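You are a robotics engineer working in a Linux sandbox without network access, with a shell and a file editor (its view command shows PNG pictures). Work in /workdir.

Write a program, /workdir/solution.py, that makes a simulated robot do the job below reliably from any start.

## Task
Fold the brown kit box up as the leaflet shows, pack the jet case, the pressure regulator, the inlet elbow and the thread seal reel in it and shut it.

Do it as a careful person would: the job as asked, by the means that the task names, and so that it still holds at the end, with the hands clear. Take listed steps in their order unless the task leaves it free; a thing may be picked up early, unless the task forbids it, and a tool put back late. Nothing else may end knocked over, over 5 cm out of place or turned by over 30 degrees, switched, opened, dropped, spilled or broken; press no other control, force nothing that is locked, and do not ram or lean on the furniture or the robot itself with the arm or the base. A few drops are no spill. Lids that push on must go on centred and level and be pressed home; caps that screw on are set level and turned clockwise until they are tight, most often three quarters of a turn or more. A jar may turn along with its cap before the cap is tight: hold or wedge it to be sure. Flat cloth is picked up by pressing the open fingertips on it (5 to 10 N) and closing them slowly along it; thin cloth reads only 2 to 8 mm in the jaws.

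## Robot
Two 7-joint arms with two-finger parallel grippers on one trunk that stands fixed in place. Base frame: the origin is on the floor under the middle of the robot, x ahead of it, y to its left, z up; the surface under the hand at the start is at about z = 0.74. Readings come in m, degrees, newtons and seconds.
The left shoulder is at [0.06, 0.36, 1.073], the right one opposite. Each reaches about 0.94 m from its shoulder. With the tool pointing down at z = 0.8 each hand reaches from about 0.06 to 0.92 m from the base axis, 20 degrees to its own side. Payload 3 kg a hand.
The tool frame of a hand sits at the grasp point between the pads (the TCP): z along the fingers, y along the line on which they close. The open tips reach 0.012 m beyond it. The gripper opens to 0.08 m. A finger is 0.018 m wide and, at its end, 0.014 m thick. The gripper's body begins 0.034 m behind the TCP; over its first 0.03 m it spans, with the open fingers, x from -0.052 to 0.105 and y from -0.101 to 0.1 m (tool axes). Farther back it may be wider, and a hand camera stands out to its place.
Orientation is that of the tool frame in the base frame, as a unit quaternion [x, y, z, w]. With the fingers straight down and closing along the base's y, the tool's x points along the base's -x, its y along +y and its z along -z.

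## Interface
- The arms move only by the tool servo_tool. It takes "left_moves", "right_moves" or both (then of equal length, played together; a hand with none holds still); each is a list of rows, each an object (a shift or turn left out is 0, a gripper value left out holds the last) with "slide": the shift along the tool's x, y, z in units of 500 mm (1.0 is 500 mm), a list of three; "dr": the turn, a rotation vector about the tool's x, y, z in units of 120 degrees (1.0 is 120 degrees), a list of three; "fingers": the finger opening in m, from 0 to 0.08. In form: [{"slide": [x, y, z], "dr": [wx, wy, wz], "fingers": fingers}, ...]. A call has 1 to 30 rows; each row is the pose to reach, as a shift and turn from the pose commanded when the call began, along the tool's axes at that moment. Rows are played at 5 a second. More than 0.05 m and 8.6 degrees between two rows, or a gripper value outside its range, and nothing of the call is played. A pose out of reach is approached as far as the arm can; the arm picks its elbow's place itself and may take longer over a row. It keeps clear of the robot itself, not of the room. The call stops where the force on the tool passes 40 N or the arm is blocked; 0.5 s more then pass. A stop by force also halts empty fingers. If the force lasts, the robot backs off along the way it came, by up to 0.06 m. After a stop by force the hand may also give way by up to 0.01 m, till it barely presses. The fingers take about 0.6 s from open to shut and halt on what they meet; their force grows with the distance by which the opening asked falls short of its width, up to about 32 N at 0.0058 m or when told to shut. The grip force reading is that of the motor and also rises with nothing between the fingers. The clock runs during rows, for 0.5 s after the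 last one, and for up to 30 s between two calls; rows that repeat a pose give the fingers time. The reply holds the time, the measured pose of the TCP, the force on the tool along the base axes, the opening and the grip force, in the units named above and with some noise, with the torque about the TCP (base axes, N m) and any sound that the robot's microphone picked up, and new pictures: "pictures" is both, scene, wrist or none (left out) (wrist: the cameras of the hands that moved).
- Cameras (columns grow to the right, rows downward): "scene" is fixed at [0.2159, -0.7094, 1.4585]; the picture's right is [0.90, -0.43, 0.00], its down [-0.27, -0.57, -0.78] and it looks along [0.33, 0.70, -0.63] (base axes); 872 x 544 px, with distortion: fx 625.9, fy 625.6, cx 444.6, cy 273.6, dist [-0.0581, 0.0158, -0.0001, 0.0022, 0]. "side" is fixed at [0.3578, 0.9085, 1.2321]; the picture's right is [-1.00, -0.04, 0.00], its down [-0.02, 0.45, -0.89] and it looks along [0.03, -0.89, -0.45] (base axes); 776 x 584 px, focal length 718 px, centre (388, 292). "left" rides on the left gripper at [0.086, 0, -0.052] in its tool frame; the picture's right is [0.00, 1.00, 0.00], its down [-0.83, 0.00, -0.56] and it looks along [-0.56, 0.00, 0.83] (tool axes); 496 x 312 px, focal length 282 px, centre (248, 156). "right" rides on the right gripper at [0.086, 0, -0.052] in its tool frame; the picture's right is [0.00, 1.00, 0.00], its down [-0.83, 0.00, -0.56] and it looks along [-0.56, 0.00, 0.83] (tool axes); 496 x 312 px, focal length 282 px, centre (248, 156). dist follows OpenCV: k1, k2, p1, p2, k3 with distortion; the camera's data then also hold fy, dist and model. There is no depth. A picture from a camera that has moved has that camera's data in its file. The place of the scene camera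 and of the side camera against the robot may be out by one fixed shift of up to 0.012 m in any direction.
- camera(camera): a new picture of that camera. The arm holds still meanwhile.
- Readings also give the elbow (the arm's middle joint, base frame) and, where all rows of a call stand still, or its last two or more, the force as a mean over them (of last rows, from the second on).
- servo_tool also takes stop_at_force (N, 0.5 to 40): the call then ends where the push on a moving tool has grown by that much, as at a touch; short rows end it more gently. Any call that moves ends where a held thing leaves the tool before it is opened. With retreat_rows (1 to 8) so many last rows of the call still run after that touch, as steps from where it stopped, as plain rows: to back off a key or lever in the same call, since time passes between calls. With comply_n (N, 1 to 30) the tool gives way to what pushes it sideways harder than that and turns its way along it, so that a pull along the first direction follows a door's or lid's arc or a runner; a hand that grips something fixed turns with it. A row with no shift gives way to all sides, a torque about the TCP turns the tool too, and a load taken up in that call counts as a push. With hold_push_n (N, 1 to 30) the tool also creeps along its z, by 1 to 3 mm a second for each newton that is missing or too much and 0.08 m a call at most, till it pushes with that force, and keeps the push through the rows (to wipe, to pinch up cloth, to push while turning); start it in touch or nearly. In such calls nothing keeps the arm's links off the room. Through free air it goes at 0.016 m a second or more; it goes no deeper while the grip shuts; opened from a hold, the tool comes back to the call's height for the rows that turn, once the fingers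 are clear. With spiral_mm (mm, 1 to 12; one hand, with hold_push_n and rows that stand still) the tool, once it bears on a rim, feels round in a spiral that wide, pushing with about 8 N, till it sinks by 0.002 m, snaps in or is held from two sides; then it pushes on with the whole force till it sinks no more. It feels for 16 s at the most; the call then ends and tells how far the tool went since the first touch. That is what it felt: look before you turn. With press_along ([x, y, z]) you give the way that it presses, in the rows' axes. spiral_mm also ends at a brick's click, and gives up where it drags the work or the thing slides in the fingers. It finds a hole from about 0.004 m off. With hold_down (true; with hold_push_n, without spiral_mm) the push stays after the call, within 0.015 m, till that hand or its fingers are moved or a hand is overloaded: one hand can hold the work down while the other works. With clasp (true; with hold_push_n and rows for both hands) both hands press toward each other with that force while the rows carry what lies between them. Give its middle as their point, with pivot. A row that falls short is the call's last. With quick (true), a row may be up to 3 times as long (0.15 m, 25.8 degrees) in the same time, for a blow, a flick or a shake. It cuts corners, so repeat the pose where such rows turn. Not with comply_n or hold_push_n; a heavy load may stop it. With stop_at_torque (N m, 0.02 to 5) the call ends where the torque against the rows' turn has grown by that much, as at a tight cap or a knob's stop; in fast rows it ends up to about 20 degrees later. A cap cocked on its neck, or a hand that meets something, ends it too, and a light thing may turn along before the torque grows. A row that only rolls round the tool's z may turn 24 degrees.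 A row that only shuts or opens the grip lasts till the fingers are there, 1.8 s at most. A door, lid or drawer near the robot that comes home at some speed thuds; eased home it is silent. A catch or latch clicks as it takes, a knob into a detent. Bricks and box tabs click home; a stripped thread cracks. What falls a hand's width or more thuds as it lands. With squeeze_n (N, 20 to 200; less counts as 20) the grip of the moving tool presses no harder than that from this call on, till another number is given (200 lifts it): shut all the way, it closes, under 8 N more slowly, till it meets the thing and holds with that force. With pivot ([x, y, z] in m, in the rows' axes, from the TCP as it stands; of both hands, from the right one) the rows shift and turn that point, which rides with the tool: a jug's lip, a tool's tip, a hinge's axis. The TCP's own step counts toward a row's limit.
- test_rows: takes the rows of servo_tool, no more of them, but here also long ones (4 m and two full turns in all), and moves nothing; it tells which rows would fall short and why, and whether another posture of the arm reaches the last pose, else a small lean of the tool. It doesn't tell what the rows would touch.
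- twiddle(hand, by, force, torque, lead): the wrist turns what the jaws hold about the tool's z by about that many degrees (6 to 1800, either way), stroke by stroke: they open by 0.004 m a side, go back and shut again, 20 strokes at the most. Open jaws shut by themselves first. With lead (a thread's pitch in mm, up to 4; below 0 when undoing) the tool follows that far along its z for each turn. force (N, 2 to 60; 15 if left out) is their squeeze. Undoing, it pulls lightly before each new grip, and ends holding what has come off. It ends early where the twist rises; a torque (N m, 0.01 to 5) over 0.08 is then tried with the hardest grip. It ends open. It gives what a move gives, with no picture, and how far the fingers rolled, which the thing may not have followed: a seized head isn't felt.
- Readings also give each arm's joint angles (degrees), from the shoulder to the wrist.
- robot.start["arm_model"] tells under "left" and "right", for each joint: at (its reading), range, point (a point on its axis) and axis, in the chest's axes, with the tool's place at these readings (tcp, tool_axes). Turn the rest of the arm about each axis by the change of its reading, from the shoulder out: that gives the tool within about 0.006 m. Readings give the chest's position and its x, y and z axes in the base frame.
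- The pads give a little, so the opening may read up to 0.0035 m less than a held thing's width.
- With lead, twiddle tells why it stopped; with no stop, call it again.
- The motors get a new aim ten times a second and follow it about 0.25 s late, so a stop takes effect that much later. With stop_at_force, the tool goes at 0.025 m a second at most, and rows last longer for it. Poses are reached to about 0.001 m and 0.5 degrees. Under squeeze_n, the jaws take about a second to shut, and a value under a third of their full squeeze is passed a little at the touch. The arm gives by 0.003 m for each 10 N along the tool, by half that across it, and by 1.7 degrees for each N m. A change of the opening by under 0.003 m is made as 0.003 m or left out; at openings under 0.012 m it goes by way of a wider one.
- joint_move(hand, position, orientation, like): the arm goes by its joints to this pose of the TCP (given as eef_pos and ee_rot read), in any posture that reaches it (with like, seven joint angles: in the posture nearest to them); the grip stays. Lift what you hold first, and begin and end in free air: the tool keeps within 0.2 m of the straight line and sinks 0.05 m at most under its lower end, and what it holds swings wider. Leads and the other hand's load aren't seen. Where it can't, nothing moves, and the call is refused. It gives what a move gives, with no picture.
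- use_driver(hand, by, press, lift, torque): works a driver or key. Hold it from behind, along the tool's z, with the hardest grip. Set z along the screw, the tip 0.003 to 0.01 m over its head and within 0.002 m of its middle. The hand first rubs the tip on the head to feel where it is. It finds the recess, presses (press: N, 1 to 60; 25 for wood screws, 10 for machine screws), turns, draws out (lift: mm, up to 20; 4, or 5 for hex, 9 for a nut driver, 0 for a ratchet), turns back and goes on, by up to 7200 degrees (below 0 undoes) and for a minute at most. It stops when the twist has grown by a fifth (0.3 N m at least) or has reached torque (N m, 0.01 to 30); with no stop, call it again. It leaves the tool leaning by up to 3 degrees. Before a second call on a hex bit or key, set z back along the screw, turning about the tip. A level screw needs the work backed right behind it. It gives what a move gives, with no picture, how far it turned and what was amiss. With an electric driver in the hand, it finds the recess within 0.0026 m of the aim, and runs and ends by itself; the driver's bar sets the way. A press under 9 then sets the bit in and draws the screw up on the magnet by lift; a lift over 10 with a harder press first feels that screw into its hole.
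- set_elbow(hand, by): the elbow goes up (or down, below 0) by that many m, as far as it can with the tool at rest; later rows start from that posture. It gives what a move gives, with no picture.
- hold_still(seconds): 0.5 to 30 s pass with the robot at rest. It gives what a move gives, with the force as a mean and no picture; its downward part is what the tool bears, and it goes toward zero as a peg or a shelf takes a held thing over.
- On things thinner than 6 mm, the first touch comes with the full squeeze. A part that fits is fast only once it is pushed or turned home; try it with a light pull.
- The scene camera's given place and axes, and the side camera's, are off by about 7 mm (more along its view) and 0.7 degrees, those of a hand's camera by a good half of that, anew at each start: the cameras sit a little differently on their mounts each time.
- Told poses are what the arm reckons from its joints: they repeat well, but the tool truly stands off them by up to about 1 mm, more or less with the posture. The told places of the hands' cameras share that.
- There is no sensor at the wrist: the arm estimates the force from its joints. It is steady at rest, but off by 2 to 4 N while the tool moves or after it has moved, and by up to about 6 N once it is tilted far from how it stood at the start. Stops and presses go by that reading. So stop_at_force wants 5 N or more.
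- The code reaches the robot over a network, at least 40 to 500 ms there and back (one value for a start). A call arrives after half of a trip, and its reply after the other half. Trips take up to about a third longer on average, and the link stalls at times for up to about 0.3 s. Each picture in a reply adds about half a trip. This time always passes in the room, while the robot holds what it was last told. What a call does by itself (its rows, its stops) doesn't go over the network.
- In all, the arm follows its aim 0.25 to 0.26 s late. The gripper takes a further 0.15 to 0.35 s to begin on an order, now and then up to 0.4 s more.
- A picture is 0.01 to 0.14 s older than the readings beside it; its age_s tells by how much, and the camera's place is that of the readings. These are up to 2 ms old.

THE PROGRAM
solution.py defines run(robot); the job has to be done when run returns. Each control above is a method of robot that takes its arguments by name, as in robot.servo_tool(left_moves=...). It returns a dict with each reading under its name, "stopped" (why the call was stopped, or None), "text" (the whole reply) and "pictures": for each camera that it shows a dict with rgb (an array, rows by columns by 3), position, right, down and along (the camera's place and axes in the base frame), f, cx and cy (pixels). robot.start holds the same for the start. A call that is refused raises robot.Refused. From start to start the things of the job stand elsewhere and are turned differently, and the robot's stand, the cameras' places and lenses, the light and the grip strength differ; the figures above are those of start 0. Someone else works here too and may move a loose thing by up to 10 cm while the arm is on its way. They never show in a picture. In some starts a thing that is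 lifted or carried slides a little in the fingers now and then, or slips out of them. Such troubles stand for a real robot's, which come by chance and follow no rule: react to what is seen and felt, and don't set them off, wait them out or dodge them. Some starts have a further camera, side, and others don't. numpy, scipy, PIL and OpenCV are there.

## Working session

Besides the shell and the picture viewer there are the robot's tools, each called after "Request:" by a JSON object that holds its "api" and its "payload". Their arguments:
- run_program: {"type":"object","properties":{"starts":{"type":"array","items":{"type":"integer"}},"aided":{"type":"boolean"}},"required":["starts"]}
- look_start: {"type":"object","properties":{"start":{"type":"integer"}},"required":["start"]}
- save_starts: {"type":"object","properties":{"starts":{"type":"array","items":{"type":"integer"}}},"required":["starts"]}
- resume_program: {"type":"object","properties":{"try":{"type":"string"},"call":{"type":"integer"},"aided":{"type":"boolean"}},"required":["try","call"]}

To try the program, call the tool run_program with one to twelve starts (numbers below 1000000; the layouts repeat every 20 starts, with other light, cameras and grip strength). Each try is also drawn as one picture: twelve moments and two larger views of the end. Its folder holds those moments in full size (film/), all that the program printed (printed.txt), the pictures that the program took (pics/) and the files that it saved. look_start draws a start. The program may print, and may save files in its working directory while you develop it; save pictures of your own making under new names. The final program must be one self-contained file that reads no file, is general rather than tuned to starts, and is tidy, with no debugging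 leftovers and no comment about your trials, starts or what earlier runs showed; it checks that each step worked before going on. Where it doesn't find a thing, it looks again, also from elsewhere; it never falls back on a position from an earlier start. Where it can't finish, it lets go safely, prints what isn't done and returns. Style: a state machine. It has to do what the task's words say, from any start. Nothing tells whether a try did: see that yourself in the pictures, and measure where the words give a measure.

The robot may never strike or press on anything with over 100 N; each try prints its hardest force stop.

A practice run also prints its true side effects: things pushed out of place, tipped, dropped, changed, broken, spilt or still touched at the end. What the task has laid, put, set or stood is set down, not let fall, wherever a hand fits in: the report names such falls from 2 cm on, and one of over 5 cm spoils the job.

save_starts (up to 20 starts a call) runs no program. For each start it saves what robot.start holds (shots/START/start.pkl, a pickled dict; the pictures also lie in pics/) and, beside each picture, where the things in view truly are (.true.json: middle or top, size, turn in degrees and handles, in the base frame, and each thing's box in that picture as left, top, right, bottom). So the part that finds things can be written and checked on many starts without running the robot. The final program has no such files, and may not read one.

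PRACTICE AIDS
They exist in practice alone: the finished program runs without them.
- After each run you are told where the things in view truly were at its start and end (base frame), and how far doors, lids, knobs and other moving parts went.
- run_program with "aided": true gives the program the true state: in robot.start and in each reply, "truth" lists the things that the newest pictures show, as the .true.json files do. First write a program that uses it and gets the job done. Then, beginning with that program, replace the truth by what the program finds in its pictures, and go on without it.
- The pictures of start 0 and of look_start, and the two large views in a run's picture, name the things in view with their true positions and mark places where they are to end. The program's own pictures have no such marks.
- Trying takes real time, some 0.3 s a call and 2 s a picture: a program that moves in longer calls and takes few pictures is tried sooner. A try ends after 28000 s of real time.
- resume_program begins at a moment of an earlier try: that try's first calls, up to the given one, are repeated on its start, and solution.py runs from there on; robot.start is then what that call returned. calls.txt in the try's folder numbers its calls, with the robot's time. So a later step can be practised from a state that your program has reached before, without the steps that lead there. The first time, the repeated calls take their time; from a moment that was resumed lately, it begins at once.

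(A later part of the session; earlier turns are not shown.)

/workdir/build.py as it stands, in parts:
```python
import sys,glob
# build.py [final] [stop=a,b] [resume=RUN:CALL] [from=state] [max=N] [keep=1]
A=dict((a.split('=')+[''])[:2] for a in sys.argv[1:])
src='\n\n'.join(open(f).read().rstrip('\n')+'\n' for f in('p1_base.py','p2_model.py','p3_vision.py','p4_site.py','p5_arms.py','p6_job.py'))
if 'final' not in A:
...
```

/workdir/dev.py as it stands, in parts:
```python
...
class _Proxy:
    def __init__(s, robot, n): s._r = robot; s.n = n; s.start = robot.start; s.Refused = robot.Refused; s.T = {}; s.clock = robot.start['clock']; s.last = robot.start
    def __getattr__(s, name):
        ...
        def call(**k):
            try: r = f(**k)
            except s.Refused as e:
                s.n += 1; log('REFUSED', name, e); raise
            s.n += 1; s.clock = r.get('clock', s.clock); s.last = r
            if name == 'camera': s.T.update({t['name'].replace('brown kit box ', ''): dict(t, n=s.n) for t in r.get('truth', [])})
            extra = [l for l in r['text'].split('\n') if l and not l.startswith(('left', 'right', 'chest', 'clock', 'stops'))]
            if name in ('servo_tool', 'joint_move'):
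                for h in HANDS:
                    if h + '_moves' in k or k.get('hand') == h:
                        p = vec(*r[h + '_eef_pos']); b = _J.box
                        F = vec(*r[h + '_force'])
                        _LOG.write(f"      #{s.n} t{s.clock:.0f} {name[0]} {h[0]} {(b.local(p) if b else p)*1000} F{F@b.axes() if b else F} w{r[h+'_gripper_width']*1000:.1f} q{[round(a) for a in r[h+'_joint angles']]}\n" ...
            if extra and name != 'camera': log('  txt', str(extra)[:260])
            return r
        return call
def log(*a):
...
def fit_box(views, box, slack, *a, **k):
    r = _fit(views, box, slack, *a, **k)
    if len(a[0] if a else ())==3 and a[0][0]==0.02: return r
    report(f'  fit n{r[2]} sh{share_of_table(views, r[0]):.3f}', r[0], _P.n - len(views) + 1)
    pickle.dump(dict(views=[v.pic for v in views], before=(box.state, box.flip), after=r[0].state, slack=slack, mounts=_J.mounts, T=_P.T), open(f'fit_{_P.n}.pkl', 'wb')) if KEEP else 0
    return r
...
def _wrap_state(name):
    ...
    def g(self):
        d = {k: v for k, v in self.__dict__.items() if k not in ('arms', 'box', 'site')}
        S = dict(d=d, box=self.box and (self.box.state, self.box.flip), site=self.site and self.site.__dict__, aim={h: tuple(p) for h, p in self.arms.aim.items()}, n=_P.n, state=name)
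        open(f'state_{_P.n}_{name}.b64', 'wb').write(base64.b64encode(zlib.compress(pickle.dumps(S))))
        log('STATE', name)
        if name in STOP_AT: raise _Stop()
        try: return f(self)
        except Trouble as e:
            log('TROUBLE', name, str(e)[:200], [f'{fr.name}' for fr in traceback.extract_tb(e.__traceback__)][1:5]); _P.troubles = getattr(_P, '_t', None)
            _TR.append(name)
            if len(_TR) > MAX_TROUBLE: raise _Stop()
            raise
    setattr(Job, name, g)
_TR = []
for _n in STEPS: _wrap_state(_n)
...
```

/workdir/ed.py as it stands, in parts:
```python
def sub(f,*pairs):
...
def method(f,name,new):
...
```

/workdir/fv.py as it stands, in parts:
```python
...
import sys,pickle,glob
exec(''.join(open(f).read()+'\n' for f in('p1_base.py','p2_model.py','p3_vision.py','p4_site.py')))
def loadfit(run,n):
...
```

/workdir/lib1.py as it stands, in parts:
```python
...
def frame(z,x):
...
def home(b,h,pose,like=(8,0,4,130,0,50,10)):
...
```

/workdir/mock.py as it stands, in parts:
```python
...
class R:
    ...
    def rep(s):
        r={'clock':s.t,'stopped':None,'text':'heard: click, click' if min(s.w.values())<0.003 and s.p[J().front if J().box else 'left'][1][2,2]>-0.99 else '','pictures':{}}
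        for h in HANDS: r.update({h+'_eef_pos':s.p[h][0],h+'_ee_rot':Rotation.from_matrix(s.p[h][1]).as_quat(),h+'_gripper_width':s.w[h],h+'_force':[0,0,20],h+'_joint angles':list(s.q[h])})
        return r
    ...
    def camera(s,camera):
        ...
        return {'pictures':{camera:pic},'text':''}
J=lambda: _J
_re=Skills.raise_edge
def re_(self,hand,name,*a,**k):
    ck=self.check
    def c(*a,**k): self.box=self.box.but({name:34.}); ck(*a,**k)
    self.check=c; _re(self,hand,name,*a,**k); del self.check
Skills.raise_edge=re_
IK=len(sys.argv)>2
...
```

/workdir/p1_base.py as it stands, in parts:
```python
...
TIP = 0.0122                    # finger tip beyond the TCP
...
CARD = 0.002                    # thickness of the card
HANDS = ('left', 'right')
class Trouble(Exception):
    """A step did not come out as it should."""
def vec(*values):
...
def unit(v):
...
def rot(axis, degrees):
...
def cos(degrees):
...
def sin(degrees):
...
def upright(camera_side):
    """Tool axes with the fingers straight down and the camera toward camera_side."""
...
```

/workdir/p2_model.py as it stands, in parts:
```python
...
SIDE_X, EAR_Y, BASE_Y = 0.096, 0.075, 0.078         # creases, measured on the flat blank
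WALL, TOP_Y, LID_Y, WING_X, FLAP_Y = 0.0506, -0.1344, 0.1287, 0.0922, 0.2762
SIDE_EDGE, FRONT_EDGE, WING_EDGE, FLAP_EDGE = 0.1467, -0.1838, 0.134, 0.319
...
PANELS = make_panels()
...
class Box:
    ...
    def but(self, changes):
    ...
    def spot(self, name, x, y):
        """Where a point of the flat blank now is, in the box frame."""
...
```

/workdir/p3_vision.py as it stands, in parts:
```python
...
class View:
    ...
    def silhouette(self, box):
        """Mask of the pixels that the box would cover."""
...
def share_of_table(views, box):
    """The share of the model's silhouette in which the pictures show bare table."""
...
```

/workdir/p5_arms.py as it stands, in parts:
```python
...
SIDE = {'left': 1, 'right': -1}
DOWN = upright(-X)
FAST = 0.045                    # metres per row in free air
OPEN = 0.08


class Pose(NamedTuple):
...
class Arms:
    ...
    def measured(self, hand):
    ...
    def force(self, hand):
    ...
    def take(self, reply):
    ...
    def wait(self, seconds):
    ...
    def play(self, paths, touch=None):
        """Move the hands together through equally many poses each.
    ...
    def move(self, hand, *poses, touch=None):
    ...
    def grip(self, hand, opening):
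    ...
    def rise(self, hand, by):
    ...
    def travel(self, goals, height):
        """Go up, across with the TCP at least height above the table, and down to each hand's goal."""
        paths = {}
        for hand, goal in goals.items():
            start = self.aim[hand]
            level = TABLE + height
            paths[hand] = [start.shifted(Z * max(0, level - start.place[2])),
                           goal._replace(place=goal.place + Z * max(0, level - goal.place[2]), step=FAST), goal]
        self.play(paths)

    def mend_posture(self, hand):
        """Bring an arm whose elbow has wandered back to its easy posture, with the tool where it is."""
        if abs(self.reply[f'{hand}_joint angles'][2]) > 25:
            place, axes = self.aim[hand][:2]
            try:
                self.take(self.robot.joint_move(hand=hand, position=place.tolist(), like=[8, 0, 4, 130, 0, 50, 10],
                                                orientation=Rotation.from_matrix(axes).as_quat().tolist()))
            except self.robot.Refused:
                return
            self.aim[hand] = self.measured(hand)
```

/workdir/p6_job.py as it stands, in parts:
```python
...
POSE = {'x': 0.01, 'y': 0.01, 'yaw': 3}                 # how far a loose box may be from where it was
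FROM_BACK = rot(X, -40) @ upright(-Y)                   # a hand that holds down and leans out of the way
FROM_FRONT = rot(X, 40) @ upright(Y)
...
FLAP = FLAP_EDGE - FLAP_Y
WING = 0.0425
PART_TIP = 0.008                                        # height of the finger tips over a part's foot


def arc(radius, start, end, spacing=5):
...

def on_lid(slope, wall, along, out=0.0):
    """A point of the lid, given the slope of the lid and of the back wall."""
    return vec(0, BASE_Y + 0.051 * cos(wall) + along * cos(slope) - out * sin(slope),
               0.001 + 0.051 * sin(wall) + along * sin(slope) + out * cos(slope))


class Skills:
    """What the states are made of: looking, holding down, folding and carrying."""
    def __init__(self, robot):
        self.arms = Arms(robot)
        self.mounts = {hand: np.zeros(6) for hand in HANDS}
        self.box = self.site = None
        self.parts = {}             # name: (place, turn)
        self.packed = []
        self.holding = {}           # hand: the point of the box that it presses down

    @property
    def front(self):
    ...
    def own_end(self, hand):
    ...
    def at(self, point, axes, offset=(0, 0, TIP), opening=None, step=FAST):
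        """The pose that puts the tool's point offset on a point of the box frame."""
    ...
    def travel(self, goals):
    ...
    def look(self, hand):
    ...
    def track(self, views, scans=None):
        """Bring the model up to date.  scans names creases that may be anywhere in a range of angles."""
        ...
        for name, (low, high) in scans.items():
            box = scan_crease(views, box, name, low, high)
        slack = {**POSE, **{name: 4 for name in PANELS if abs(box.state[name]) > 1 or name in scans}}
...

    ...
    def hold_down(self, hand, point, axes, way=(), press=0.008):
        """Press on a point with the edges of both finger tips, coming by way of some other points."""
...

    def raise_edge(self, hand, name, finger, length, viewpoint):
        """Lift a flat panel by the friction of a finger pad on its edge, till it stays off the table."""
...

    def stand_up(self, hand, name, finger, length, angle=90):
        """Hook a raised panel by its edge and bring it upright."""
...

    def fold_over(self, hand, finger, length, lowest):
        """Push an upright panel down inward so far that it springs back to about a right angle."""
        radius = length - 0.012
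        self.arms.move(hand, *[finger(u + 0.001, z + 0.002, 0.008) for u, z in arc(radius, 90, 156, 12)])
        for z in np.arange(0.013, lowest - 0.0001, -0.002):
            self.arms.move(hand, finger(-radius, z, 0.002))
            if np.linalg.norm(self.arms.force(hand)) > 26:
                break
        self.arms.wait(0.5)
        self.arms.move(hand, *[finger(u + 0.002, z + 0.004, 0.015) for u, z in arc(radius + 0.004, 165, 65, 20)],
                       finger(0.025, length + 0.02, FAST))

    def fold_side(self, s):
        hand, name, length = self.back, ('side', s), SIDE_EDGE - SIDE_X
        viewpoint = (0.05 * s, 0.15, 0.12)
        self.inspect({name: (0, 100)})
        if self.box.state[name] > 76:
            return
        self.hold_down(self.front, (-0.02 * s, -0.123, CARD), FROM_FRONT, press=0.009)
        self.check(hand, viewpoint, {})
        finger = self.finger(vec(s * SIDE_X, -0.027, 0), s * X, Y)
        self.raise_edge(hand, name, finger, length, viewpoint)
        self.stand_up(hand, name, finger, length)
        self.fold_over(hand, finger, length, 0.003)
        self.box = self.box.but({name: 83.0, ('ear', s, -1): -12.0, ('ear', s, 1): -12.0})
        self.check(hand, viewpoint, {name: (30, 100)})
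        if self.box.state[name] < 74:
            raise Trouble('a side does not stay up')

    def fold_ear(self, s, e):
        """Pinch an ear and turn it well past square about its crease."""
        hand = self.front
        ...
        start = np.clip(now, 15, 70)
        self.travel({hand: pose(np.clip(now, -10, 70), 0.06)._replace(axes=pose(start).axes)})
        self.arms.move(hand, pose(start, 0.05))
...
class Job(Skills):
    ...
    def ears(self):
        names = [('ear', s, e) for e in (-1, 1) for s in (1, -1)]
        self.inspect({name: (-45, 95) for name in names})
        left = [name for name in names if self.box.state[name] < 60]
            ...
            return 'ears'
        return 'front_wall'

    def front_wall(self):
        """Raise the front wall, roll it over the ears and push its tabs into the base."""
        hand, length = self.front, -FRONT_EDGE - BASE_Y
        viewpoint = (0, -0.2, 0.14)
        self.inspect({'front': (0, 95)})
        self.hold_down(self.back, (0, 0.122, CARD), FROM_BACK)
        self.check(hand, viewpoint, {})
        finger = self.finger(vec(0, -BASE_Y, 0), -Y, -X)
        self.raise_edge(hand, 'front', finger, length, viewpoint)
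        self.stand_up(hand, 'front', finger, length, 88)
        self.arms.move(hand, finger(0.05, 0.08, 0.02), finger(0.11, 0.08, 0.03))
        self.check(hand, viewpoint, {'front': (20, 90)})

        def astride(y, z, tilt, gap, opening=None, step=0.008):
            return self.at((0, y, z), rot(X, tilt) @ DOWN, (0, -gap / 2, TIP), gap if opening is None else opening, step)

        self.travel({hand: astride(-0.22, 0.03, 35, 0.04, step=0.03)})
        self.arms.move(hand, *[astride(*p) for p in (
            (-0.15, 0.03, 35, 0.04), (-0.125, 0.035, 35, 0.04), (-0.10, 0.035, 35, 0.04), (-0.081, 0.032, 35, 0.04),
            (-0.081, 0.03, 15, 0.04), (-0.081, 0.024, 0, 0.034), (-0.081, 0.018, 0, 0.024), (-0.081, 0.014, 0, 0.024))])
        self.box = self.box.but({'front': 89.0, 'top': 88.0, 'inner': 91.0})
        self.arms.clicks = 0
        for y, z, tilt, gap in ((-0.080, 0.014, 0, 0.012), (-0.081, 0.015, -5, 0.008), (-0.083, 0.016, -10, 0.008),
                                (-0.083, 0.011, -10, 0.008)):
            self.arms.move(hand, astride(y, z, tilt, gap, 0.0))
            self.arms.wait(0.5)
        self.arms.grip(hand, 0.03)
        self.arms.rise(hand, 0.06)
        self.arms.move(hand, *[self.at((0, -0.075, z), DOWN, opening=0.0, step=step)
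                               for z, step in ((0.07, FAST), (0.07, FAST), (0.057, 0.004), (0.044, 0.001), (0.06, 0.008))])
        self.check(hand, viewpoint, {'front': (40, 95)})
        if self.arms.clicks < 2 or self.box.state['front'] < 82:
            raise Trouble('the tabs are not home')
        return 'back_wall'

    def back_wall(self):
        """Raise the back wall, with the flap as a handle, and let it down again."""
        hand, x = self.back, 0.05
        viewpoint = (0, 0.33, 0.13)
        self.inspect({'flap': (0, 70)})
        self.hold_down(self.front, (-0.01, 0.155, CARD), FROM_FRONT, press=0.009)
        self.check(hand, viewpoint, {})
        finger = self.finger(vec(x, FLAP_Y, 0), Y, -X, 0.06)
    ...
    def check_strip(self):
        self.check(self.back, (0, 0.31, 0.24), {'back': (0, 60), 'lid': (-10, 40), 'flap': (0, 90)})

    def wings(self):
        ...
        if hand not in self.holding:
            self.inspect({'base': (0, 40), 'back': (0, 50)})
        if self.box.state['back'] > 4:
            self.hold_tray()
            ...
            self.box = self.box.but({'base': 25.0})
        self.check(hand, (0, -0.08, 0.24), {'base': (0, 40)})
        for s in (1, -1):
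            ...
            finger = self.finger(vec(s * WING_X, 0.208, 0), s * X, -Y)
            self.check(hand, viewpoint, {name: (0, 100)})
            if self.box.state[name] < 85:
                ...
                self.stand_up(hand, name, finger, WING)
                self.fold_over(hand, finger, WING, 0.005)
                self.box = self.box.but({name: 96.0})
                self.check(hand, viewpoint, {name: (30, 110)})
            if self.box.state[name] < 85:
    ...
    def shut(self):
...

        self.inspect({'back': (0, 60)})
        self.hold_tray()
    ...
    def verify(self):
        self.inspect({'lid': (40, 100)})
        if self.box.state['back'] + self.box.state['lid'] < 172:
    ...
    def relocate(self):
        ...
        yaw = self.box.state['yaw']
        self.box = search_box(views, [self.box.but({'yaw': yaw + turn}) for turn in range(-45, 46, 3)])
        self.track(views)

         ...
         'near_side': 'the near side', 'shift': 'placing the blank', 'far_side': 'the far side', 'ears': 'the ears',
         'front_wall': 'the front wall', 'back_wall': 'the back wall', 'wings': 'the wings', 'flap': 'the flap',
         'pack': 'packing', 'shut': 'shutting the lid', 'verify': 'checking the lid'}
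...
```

```bash
cd /workdir && python3 - <<'E'
from ed import *
# ---- vision: scan over candidate lists
method('p3_vision.py','scan_crease','''
def angles(name, low, high):
    return [{name: float(angle)} for angle in range(low, high + 1, 3)]


def likeliest(views, box, candidates):
    """The change of crease angles that explains the pictures best; of equally good ones, the smallest."""
    shapes = [box.but(changes) for changes in candidates]
    costs = vec(*[sum(abs(angle - box.state[name]) for name, angle in changes.items()) / 2 for changes in candidates])
    for view in views:
        for k, shape in enumerate(shapes):
            covered = view.silhouette(shape) > 0
            costs[k] += np.count_nonzero(np.where(covered, view.table, view.card) & view.clear)
    return shapes[np.argmin(costs)]
''')
sub('p5_arms.py',"OPEN = 0.08\n","OPEN = 0.08\nSHOULDER = {hand: vec(0.06, 0.36 * side, 0) for hand, side in SIDE.items()}\n",
"""        self.play(paths)

    def mend_posture""","""        self.play(paths)
        for hand in goals:
            self.raise_elbow(hand)

    def raise_elbow(self, hand):
        \"\"\"An elbow that has swung sideways brings the forearms together: put it back on top.\"\"\"
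        place, axes = self.aim[hand][:2]
        sideways = unit(np.cross(Z, place - 0.2 * axes[:, 2] - SHOULDER[hand]))
        if abs(sideways @ (self.reply[f'{hand}_elbow'] - SHOULDER[hand])) > 0.08:
            self.take(self.robot.set_elbow(hand=hand, by=0.3))

    def mend_posture""")
f='p6_job.py'
method(f,'track','''
    def track(self, views, *scans):
        """Bring the model up to date.  Each scan lists the angles at which some creases may be."""
        box = fit_box(views, self.box, POSE, (0.02, 0.01, 0.005))[0]
        for candidates in scans:
            box = likeliest(views, box, candidates)
        scanned = {name for candidates in scans for name in candidates[0]}
        slack = {**POSE, **{name: 4 for name in PANELS if abs(box.state[name]) > 1 or name in scanned}}
        box, _, agreeing = fit_box(views, box, slack, (0.008, 0.004, 0.002))
        if agreeing < 20 or share_of_table(views, box) > 0.06:
            raise Trouble('the box is not where it was')
        self.box = box

    def viewpoint(self, hand, point, axes, opening=None):
        """A pose over a point of the box frame, kept far enough from the shoulder to be easy for the arm."""
        pose = self.at(point, axes, opening=opening)
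        away = (pose.place - SHOULDER[hand]) * (1, 1, 0)
        return pose._replace(place=pose.place + unit(away) * max(0, 0.37 - np.linalg.norm(away)))
''')
method(f,'inspect','''
    def inspect(self, *scans):
        """Look at the whole box from both ends."""
        self.scans = scans
        height = max(0.16, self.box.height() + 0.07)
        self.travel({self.front: self.viewpoint(self.front, (-0.02, -0.16, height), rot(Z, 60) @ DOWN, OPEN),
                     self.back: self.viewpoint(self.back, (-0.02, 0.28, height), rot(Z, -60) @ DOWN, OPEN)})
        for hand in HANDS:
            self.arms.mend_posture(hand)
        self.track([self.look(hand) for hand in HANDS], *scans)
''')
method(f,'check','''
    def check(self, hand, point, *scans):
        """Look at some creases with one hand, from over a point of the box frame."""
        self.travel({hand: self.viewpoint(hand, point, upright(self.own_end(hand)))})
        self.track([self.look(hand)], *scans)
''')
method(f,'raise_edge','''
    def catch_edge(self, hand, finger, u, z, push):
        """Press a finger pad against the edge at u and z with that force.  Returns how far in it was sent."""
        height = max(z - 0.005, -0.001)
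        self.travel({hand: finger(u + 0.008, height + 0.013, FAST)})
        self.arms.move(hand, finger(u + 0.008, height + 0.004, 0.005), finger(u + 0.008, height, 0.001),
                       finger(u + 0.004, height, 0.002))
        outward = unit(finger(1, 0).place - finger(0, 0).place)
        free, overlap = self.arms.force(hand) @ outward, 0.004
        while True:
            self.arms.move(hand, finger(u - overlap, height, 0.002))
            lack = push + free - self.arms.force(hand) @ outward
            if lack < 1.5 or overlap > 0.011:
                return overlap
            overlap += min(lack / 2500, 0.003)

    def raise_edge(self, hand, name, finger, length, viewpoint):
        """Lift a flat panel by the friction of a finger pad on its edge, till it stays off the table."""
        for _ in range(5):
            if self.box.state[name] > 22:
                return
            overlap = self.catch_edge(hand, finger, length, 0, 0.75 / length)
            way = [(length - np.interp(angle, (20, 45), (overlap, 0.005))) * vec(cos(angle), sin(angle))
                   for angle in range(0, 71, 5)]
            self.arms.move(hand, *[finger(*p) for p in way], finger(0.6 * length, length + 0.005),
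                           finger(length + 0.007, length + 0.005, FAST))
            self.check(hand, viewpoint, angles(name, 0, 60))
        if self.box.state[name] <= 22:
            raise Trouble('a panel does not come off the table')
''')
method(f,'fold_over','''
    def fold_over(self, hand, finger, length, lowest):
        """Push an upright panel inward and down to that height, from where it springs back to upright."""
        radius = length - 0.012
        self.arms.move(hand, *[finger(u + 0.001, z + 0.002, 0.008) for u, z in arc(radius, 90, 156, 12)])
        for z in np.arange(0.013, 0.002, -0.002):
            self.arms.move(hand, finger(-radius, z, 0.002))
            if (self.arms.measured(hand).place[2] < finger(-radius, lowest).place[2]
                    or np.linalg.norm(self.arms.force(hand)) > 30):
                break
        self.arms.wait(0.5)
        self.arms.move(hand, *[finger(u + 0.002, z + 0.004, 0.015) for u, z in arc(radius + 0.004, 165, 65, 20)],
                       finger(0.025, length + 0.02, FAST))
''')
method(f,'fold_side','''
    def fold_side(self, s):
        hand, name, length = self.back, ('side', s), SIDE_EDGE - SIDE_X
        viewpoint = (0.05 * s, 0.15, 0.12)
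        ears = [{('ear', s, -1): float(angle), ('ear', s, 1): float(angle)} for angle in range(-48, 1, 4)]
        self.inspect(angles(name, 0, 100), ears)
        if self.box.state[name] > 78:
            return
        self.hold_down(self.front, (-0.02 * s, -0.123, CARD), FROM_FRONT, press=0.009)
        self.check(hand, viewpoint)
        finger = self.finger(vec(s * SIDE_X, -0.027, 0), s * X, Y)
        self.raise_edge(hand, name, finger, length, viewpoint)
        self.stand_up(hand, name, finger, length)
        self.fold_over(hand, finger, length, 0.0175)
        self.box = self.box.but({name: 88.0, **ears[6]})
        self.check(hand, viewpoint, angles(name, 30, 100), ears)
        if self.box.state[name] < 76:
            raise Trouble('a side does not stay up')
''')
sub(f,"pose(np.clip(now, -10, 70), 0.06)","pose(min(now, 70), 0.07)",
"self.inspect({name: (-45, 95) for name in names})","self.inspect(*[angles(name, -48, 95) for name in names])",
"        self.holding = {}           # hand: the point of the box that it presses down\n",
"        self.holding = {}           # hand: the point of the box that it presses down\n        self.scans = ()             # the creases that the present step may leave at any angle\n",
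"self.inspect({'flap': (0, 70)})\n        self.hold_down(self.front, (-0.01, 0.155, CARD), FROM_FRONT, press=0.009)\n        self.check(hand, viewpoint, {})",
"self.inspect(angles('flap', 0, 70))\n        self.hold_down(self.front, (-0.01, 0.155, CARD), FROM_FRONT, press=0.009)\n        self.check(hand, viewpoint)",
"{'back': (0, 60), 'lid': (-10, 40), 'flap': (0, 90)}","angles('back', 0, 60), angles('lid', -10, 40), angles('flap', 0, 90)",
"""            self.inspect({'base': (0, 40), 'back': (0, 50)})
        if self.box""","""            self.inspect(angles('base', 0, 40), angles('back', 0, 50))
        if self.box""",
"""            self.inspect({'base': (0, 40), 'back': (0, 50)})
        self.hold_tray""","""            self.inspect(angles('base', 0, 40), angles('back', 0, 50))
        self.hold_tray""",
"(0, -0.08, 0.24), {'base': (0, 40)})","(0, -0.08, 0.24), angles('base', 0, 40))",
"viewpoint, {name: (0, 100)})","viewpoint, angles(name, 0, 100))",
"viewpoint, {name: (30, 110)})","viewpoint, angles(name, 30, 110))",
"self.fold_over(hand, finger, WING, 0.005)","self.fold_over(hand, finger, WING, 0.007)",
"self.inspect({'back': (0, 60)})","self.inspect(angles('back', 0, 60))",
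"self.inspect({'lid': (40, 100)})","self.inspect(angles('lid', 40, 100))",
"""for turn in range(-45, 46, 3)])
        self.track(views)""","""for turn in range(-45, 46, 3)])
        self.track(views, *self.scans)""",
"'front_wall': 'the front wall', ","'front_wall': 'the front wall', 'roll_over': 'locking the front wall',\n         ",
"def on_lid(",'''def on_strip(front, bend, along):
    """How far out from the base and how high a point of the inner wall is."""
    return WALL * cos(front) + along * cos(front + bend), WALL * sin(front) + along * sin(front + bend)


def on_lid(''',
"WING = 0.0425\n","""WING = 0.0425
STRIP = [{'front': float(front), 'top': min(bend, 90.0), 'inner': max(bend - 90.0, 0.0)}
         for front in range(0, 91, 6) for bend in range(0, 181, 15)]
""")
method(f,'front_wall','''
    def front_wall(self):
        """Raise the front wall by the inner wall's edge, pushing so that it creases at the wall top."""
        hand, viewpoint = self.front, (0, -0.2, 0.14)
        finger = self.finger(vec(0, -BASE_Y, 0), -Y, -X)
        self.inspect(STRIP)
        self.hold_down(self.back, (0, 0.122, CARD), FROM_BACK)
        for _ in range(4):
            self.check(hand, viewpoint, STRIP)
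            if self.box.state['front'] > 25 and self.box.state['top'] + self.box.state['inner'] > 28:
                return 'roll_over'
            _, y, z = self.box.spot('inner', 0, FRONT_EDGE)
            self.catch_edge(hand, finger, -y - BASE_Y, z, 8)
            way = arc(0.1, 0, 40) + [on_strip(*p) for p in (
                (25, 45, 0.051), (35, 70, 0.05), (47, 86, 0.049), (62, 88, 0.048), (76, 88, 0.047), (86, 88, 0.046))]
            self.arms.move(hand, *[finger(*p) for p in way if p[1] > z - 0.005 or p[0] < 0])
            self.arms.wait(0.5)
            self.arms.move(hand, finger(-0.02, 0.075, 0.02), finger(0.03, 0.095, 0.02), finger(0.08, 0.105, 0.03))
        raise Trouble('the front wall does not come up')

    def roll_over(self):
        """One finger stands the front wall up, the other rolls the inner wall over the ears; then the tabs go home."""
        hand, viewpoint = self.front, (0, -0.2, 0.14)

        def astride(y, z, tilt, gap, opening=None, step=0.008):
            return self.at((0, y, z), rot(X, tilt) @ DOWN, (0, -gap / 2, TIP), gap if opening is None else opening, step)

        if self.back not in self.holding:
            return 'front_wall'
        height = np.clip(self.box.spot('inner', 0, -0.165)[2] - 0.046, 0.022, 0.028)
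        self.travel({hand: astride(-0.21, height, 40, 0.06, step=0.03)})
        self.arms.move(hand, *[astride(*p) for p in (
            (-0.15, height, 40, 0.06), (-0.081, 0.028, 40, 0.06), (-0.081, 0.03, 25, 0.052), (-0.081, 0.03, 15, 0.044),
            (-0.081, 0.024, 0, 0.034), (-0.081, 0.018, 0, 0.024), (-0.081, 0.014, 0, 0.024))])
        self.arms.clicks = 0
        for y, z, tilt, gap in ((-0.080, 0.014, 0, 0.012), (-0.081, 0.015, -5, 0.008), (-0.083, 0.016, -10, 0.008),
                                (-0.083, 0.011, -10, 0.008)):
            self.arms.move(hand, astride(y, z, tilt, gap, 0.0))
            self.arms.wait(0.5)
        self.arms.grip(hand, 0.03)
        self.arms.rise(hand, 0.06)
        self.arms.move(hand, *[self.at((0, -0.075, z), DOWN, opening=0.0, step=step)
                               for z, step in ((0.07, FAST), (0.07, FAST), (0.057, 0.004), (0.044, 0.001), (0.06, 0.008))])
        self.box = self.box.but({'front': 89.0, 'top': 88.0, 'inner': 91.0})
        self.check(hand, viewpoint, STRIP)
        if self.box.state['front'] < 80:
            raise Trouble('the tabs are not home')
        self.box = self.box.but({'front': 89.0, 'top': 88.0, 'inner': 91.0})
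        return 'back_wall'
''')
sub('dev.py',"""not l.startswith(('left', 'right', 'chest', 'clock', 'stops'))]""","""not l.startswith(('left_', 'right_', 'left joints', 'right joints', 'chest', 'clock', 'stops'))]""",
"if name in ('servo_tool', 'joint_move'):","if name in ('servo_tool', 'joint_move', 'set_elbow'):",
"""{name[0]} {h[0]}""","""{name[2] if name[2]=='t' else name[0]} {h[0]}""",
"""q{[round(a) for a in r[h+'_joint angles']]}\\n")""","""q{[round(a) for a in r[h+'_joint angles']]}".replace(', ', ' ') + s.changes(r) + '\\n')""",
"            return r\n        return call","""            if name == 'camera' and k['camera'] != 'scene' and (PEEK == '1' or _ST[-1] in PEEK.split(',')): s.camera(camera='scene')
            return r
        return call
    def changes(s, r):
        out = ''
        for t in r.get('truth', []):
            n = t['name'].replace('brown kit box ', ''); v = t.get('now')
            if v is not None and abs(v - s.seen.get(n, 0)) > 2: s.seen[n] = v; out += ' ' + ''.join(w[0] for w in n.split()).upper() + f'={v:.0f}'
            if n == 'brown kit box':
                v = vec(*t['centre'], t['yaw'] / 1000 * 1.5)
                if np.abs(v - s.seen.get(n, 0)).max() > 0.0025: s.seen[n] = v; out += f" B{t['centre']}{t['yaw']}"
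        return out""",
"s.T = {};","s.T = {}; s.seen = {};",
"        log('STATE', name)","        log('STATE', name); _ST.append(name)","_TR = []","_TR = []; _ST = ['']",
"_P.n - len(views) + 1)","_P.n - len(views) * (2 if PEEK == '1' or _ST[-1] in PEEK.split(',') else 1) + 1)")
sub('build.py',"""\\nFROM=""","""\\nPEEK={A.get('peek','')!r}\\nFROM=""")
sub('mock.py',"h+'_joint angles':list(s.q[h])}","h+'_joint angles':list(s.q[h]),h+'_elbow':SHOULDER[h]}",
"J=lambda: _J","""J=lambda: _J
_ce=Skills.catch_edge
def ce_(self,hand,finger,u,z,push):
    r=_ce(self,hand,finger,u,z,push)
    if push==8: self.box=self.box.but({'front':45.,'top':50.})
    return r
Skills.catch_edge=ce_""")
E
grep -n "scan_crease\|{name: (" p*.py t*.py fv.py | head; python3 build.py && time python3 mock.py 13
```

```text
#0 t0 STATE survey;#6 t4 STATE calibrate;#18 t16 STATE clear;#29 t33 STATE clear;#40 t48 STATE clear;#51 t66 STATE clear;#51 t66 STATE near_side;#76 t112 STATE shift;#85 t129 STATE shift;#88 t132 STATE far_side;#113 t176 STATE ears;#152 t252 STATE ears;#156 t259 STATE front_wall;#175 t296 STATE roll_over;#190 t324 STATE back_wall;#223 t398 STATE wings;#273 t487 STATE flap;#289 t525 STATE pack;#303 t549 STATE pack;#317 t572 STATE pack;#332 t599 STATE pack;#346 t624 STATE pack;#346 t624 STATE shut;#361 t659 STATE verify;The box is folded, packed and shut.
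time 664.2999999999992 pics 68
real	0m8.941s
user	0m8.931s
sys	0m0.155s
```

```bash
cd /workdir && python3 build.py peek=front_wall,roll_over,back_wall,wings,flap,shut max=1 && cat > lg.sh <<'E'
#!/bin/bash
# lg.sh RUN_startN [from-regex] [to-regex] : log with moves;  lg.sh -s RUN : summary of all starts
if [ "$1" = -s ]; then for d in runs/$2_*; do echo "== $d: $(grep -E 'STATE' $d/log.txt | tail -1 | cut -c1-40) $(tail -1 $d/log.txt | cut -c1-30) catches:$(grep -c CATCH $d/log.txt)"; grep -E 'TROUBLE|REFUSED|Error|txt' $d/log.txt | grep -v 'heard: click' | cut -c1-${3:-210}; done
else sed -n "/${2:-STATE}/,/${3:-END}/p" runs/$1/log.txt | cut -c1-${4:-190} | sed 's/^      //; s/  */ /g; s/\[ /[/g'; fi
E
chmod +x lg.sh
```

```text
(no output)
```

Request:
{"api": "run_program", "payload": {"starts": [3,19,7], "aided": true}}

```text
start 3: the program ran to its end; ended at 366 s after 217 calls; force stops 0; side effects: kit box front is still touched; kit box inner is still touched; kit box back is still touched; picture: runs/047_start3/film.png
truly, at the start (base frame, m): brown kit box middle [0.452, -0.16, 0.741], turned -12.0 degrees; jet case middle [0.412, -0.441, 0.75], turned -152.0 degrees; brown kit box inside top [0.452, -0.159, 0.742], turned -12.0 degrees; pressure regulator middle [0.648, -0.521, 0.751], turned -42.0 degrees; inlet elbow middle [0.393, 0.168, 0.75], turned 80.0 degrees; thread seal reel middle [0.458, 0.314, 0.749], turned 142.0 degrees; brown kit box lid middle [0.494, 0.038, 0.741], turned to 0.0 degrees (shut 90.0, open 0.0); brown kit box right lid wing middle [0.604, 0.018, 0.741], turned to 0.0 degrees (shut 90.0, open 0.0); brown kit box lid flap middle [0.513, 0.131, 0.741], turned to 0.0 degrees (shut 90.0, open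 0.0); brown kit box back wall middle [0.473, -0.059, 0.741], turned to -0.0 degrees (shut 90.0, open 0.0); brown kit box left lid wing middle [0.385, 0.064, 0.741], turned to 0.0 degrees (shut 90.0, open 0.0); brown kit box right back ear middle [0.592, -0.085, 0.741], turned to 0.0 degrees (shut 90.0, open 0.0); leaflet middle [0.754, -0.083, 0.873], turned -87.0 degrees; brown kit box inner wall middle [0.419, -0.316, 0.741], turned to -0.0 degrees (shut 90.0, open 0.0); brown kit box left back ear middle [0.354, -0.034, 0.741], turned to 0.0 degrees (shut 90.0, open 0.0); brown kit box wall top middle [0.424, -0.289, 0.741], turned to -0.0 degrees (shut 90.0, open 0.0)
truly, at the end (base frame, m): brown kit box middle [0.437, -0.046, 0.741], turned 1.0 degrees; jet case middle [0.412, -0.441, 0.75], turned -152.0 degrees; brown kit box inside top [0.436, -0.045, 0.742], turned 1.0 degrees; pressure regulator middle [0.648, -0.521, 0.751], turned -42.0 degrees; inlet elbow middle [0.569, 0.39, 0.75], turned 90.0 degrees; thread seal reel middle [0.459, 0.39, 0.749], turned 172.0 degrees; brown kit box inner wall middle [0.438, -0.108, 0.768], turned to 56.8 degrees (shut 90.0, open 0.0); brown kit box front wall middle [0.438, -0.124, 0.767], turned to 90.5 degrees (shut 90.0, open 0.0); brown kit box wall top middle [0.438, -0.121, 0.791], turned to 99.1 degrees (shut 90.0, open 0.0); brown kit box back wall middle [0.435, 0.057, 0.741], turned to -0.0 degrees (shut 90.0, open 0.0); brown kit box left front ear middle [0.371, -0.122, 0.766], turned to 90.6 degrees (shut 90.0, open 0.0); brown kit box right front ear middle [0.505, -0.12, 0.766], turned to 90.6 degrees (shut 90.0, open 0.0); brown kit box right back ear middle [0.504, 0.035, 0.766], turned to 79.3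 degrees (shut 90.0, open 0.0); brown kit box lid middle [0.433, 0.156, 0.741], turned to 0.0 degrees (shut 90.0, open 0.0); brown kit box left back ear middle [0.366, 0.033, 0.766], turned to 79.0 degrees (shut 90.0, open 0.0); brown kit box left side middle [0.34, -0.048, 0.767], turned to 90.3 degrees (shut 90.0, open 0.0)
truly, parts that move: brown kit box lid turns from 90 (shut) to 0 (open) degrees: 0 at the start, 0 to 1.6 on the way, 0 at the end; brown kit box right lid wing turns from 90 (shut) to 0 (open) degrees: 0 at the start, 0 to 0.3 on the way, 0.3 at the end; brown kit box lid flap turns from 90 (shut) to 0 (open) degrees: 0 at the start, 0 to 0.3 on the way, 0.2 at the end; brown kit box back wall turns from 90 (shut) to 0 (open) degrees: -0 at the start, -2.2 to 0.2 on the way, -0 at the end; brown kit box left lid wing turns from 90 (shut) to 0 (open) degrees: 0 at the start, 0 to 0.2 on the way, 0.2 at the end; brown kit box right back ear turns from 90 (shut) to 0 (open) degrees: 0 at the start, -50.4 to 148.1 on the way, 79.3 at the end; brown kit box inner wall turns from 90 (shut) to 0 (open) degrees: -0 at the start, -0 to 56.8 on the way, 56.8 at the end; brown kit box left back ear turns from 90 (shut) to 0 (open) degrees: 0 at the start, -59.7 to 147.4 on the way, 79 at the end
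the front wall: the box is not where it was
stopped by harness ['front_wall', 'roll_over']

start 19: the program ran to its end; ended at 207 s after 112 calls; force stops 0; side effects: kit box front is still touched; picture: runs/047_start19/film.png
truly, at the start (base frame, m): brown kit box middle [0.506, -0.206, 0.741], turned 36.0 degrees; jet case middle [0.638, -0.438, 0.75], turned 139.0 degrees; brown kit box inside top [0.505, -0.204, 0.742], turned 36.0 degrees; pressure regulator middle [0.777, -0.405, 0.751], turned 4.0 degrees; inlet elbow middle [0.428, 0.152, 0.75], turned 69.0 degrees; thread seal reel middle [0.457, 0.273, 0.749], turned -101.0 degrees; brown kit box left front ear middle [0.468, -0.361, 0.741], turned to -0.0 degrees (shut 90.0, open 0.0); brown kit box wall top middle [0.583, -0.313, 0.741], turned to -0.0 degrees (shut 90.0, open 0.0); brown kit box inner wall middle [0.599, -0.335, 0.741], turned to -0.0 degrees (shut 90.0, open 0.0); brown kit box front wall middle [0.566, -0.29, 0.741], turned to -0.0 degrees (shut 90.0, open 0.0); brown kit box right lid wing middle [0.477, 0.027, 0.741], turned to 0.0 degrees (shut 90.0, open 0.0); brown kit box left side middle [0.407, -0.276, 0.741], turned to 0.0 degrees (shut 90.0, open 0.0); brown kit box right back ear middle [0.545, -0.051, 0.741], turned to 0.0 degrees (shut 90.0, open 0.0); brown kit box lid middle [0.388, -0.041, 0.741], turned to 0.0 degrees (shut 90.0, open 0.0); brown kit box lid flap middle [0.333, 0.036, 0.741], turned to 0.0 degrees (shut 90.0, open 0.0); brown kit box back wall middle [0.446, -0.121, 0.741], turned to -0.0 degrees (shut 90.0, open 0.0)
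truly, at the end (base frame, m): brown kit box middle [0.514, -0.203, 0.741], turned 34.0 degrees; jet case middle [0.638, -0.438, 0.75], turned 139.0 degrees; brown kit box inside top [0.513, -0.202, 0.743], turned 34.0 degrees; pressure regulator middle [0.777, -0.405, 0.751], turned 4.0 degrees; inlet elbow middle [0.564, 0.389, 0.75], turned 91.0 degrees; thread seal reel middle [0.454, 0.39, 0.749], turned -72.0 degrees; brown kit box wall top middle [0.587, -0.312, 0.741], turned to 1.2 degrees (shut 90.0, open 0.0); brown kit box front wall middle [0.572, -0.289, 0.741], turned to -0.1 degrees (shut 90.0, open 0.0); brown kit box inner wall middle [0.603, -0.335, 0.742], turned to -0.0 degrees (shut 90.0, open 0.0); brown kit box right front ear middle [0.673, -0.222, 0.742], turned to 0.9 degrees (shut 90.0, open 0.0); brown kit box left front ear middle [0.475, -0.355, 0.755], turned to 0.0 degrees (shut 90.0, open 0.0); brown kit box left back ear middle [0.359, -0.183, 0.755], turned to -0.0 degrees (shut 90.0, open 0.0); brown kit box back wall middle [0.456, -0.117, 0.741], turned to -0.1 degrees (shut 90.0, open 0.0); brown kit box lid middle [0.401, -0.035, 0.741], turned to 0.1 degrees (shut 90.0, open 0.0); brown kit box left lid wing middle [0.307, -0.094, 0.741], turned to -0.0 degrees (shut 90.0, open 0.0); brown kit box right side middle [0.615, -0.135, 0.741], turned to 0.0 degrees (shut 90.0, open 0.0)
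truly, parts that move: brown kit box left front ear turns from 90 (shut) to 0 (open) degrees: -0 at the start, -0 to -0 on the way, 0 at the end; brown kit box wall top turns from 90 (shut) to 0 (open) degrees: -0 at the start, -0 to 1.2 on the way, 1.2 at the end; brown kit box inner wall turns from 90 (shut) to 0 (open) degrees: -0 at the start, -0 to -0 on the way, -0 at the end; brown kit box front wall turns from 90 (shut) to 0 (open) degrees: -0 at the start, -0.2 to -0 on the way, -0.1 at the end; brown kit box right lid wing turns from 90 (shut) to 0 (open) degrees: 0 at the start, 0 to 0 on the way, 0 at the end; brown kit box left side turns from 90 (shut) to 0 (open) degrees: 0 at the start, 0 to 32.5 on the way, 32.5 at the end; brown kit box right back ear turns from 90 (shut) to 0 (open) degrees: 0 at the start, 0 to 0 on the way, -0 at the end; brown kit box lid turns from 90 (shut) to 0 (open) degrees: 0 at the start, 0 to 0.1 on the way, 0.1 at the end
the near side: an arm does not reach
stopped by harness ['near_side', 'near_side']

start 7: the program ran to its end; ended at 562 s after 291 calls; force stops 0; side effects: kit box back is still touched; picture: runs/047_start7/film.png
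truly, at the start (base frame, m): brown kit box middle [0.445, -0.035, 0.741], turned 159.0 degrees; jet case middle [0.309, -0.386, 0.75], turned 76.0 degrees; brown kit box inside top [0.444, -0.036, 0.742], turned 159.0 degrees; pressure regulator middle [0.568, -0.369, 0.751], turned -75.0 degrees; inlet elbow middle [0.436, 0.382, 0.75], turned 148.0 degrees; thread seal reel middle [0.538, 0.215, 0.749], turned 117.0 degrees; leaflet middle [0.807, 0.03, 0.873], turned -93.0 degrees; brown kit box inner wall middle [0.503, 0.114, 0.741], turned to -0.0 degrees (shut 90.0, open 0.0); brown kit box left front ear middle [0.596, 0.018, 0.741], turned to -0.0 degrees (shut 90.0, open 0.0); brown kit box left lid wing middle [0.474, -0.267, 0.741], turned to 0.0 degrees (shut 90.0, open 0.0); brown kit box wall top middle [0.493, 0.088, 0.741], turned to -0.0 degrees (shut 90.0, open 0.0); brown kit box left back ear middle [0.52, -0.175, 0.741], turned to 0.0 degrees (shut 90.0, open 0.0); brown kit box front wall middle [0.482, 0.062, 0.741], turned to -0.0 degrees (shut 90.0, open 0.0); brown kit box lid middle [0.371, -0.223, 0.741], turned to 0.0 degrees (shut 90.0, open 0.0); brown kit box left side middle [0.558, -0.079, 0.741], turned to 0.0 degrees (shut 90.0, open 0.0); brown kit box back wall middle [0.407, -0.131, 0.741], turned to -0.0 degrees (shut 90.0, open 0.0)
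truly, at the end (base frame, m): brown kit box middle [0.491, 0.045, 0.741], turned 178.0 degrees; jet case middle [0.309, -0.386, 0.75], turned 76.0 degrees; brown kit box inside top [0.491, 0.044, 0.742], turned 178.0 degrees; pressure regulator middle [0.569, -0.39, 0.751], turned -179.0 degrees; inlet elbow middle [0.436, 0.382, 0.75], turned 148.0 degrees; thread seal reel middle [0.547, 0.39, 0.749], turned 147.0 degrees; brown kit box back wall middle [0.487, -0.058, 0.741], turned to -0.1 degrees (shut 90.0, open 0.0); brown kit box right back ear middle [0.418, -0.032, 0.767], turned to 79.9 degrees (shut 90.0, open 0.0); brown kit box lid middle [0.483, -0.157, 0.742], turned to 0.8 degrees (shut 90.0, open 0.0); brown kit box left back ear middle [0.557, -0.038, 0.766], turned to 79.7 degrees (shut 90.0, open 0.0); brown kit box wall top middle [0.496, 0.177, 0.741], turned to -0.1 degrees (shut 90.0, open 0.0); brown kit box front wall middle [0.495, 0.149, 0.741], turned to 0.1 degrees (shut 90.0, open 0.0); brown kit box right front ear middle [0.426, 0.128, 0.767], turned to 79.9 degrees (shut 90.0, open 0.0); brown kit box left front ear middle [0.561, 0.123, 0.766], turned to 80.3 degrees (shut 90.0, open 0.0); brown kit box inner wall middle [0.497, 0.204, 0.741], turned to 0.0 degrees (shut 90.0, open 0.0); brown kit box right lid wing middle [0.371, -0.157, 0.742], turned to 0.2 degrees (shut 90.0, open 0.0)
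truly, parts that move: brown kit box inner wall turns from 90 (shut) to 0 (open) degrees: -0 at the start, -0.3 to 1.1 on the way, 0 at the end; brown kit box left front ear turns from 90 (shut) to 0 (open) degrees: -0 at the start, -62.8 to 147.9 on the way, 80.3 at the end; brown kit box left lid wing turns from 90 (shut) to 0 (open) degrees: 0 at the start, 0 to 0.2 on the way, 0.2 at the end; brown kit box wall top turns from 90 (shut) to 0 (open) degrees: -0 at the start, -0.4 to 1.4 on the way, -0.1 at the end; brown kit box left back ear turns from 90 (shut) to 0 (open) degrees: 0 at the start, -63.2 to 147.7 on the way, 79.7 at the end; brown kit box front wall turns from 90 (shut) to 0 (open) degrees: -0 at the start, -0.2 to 0.8 on the way, 0.1 at the end; brown kit box lid turns from 90 (shut) to 0 (open) degrees: 0 at the start, -0.1 to 1.6 on the way, 0.8 at the end; brown kit box left side turns from 90 (shut) to 0 (open) degrees: 0 at the start, 0 to 160.8 on the way, 89.9 at the end
the front wall: the front wall does not come up
stopped by harness ['front_wall', 'front_wall']
```

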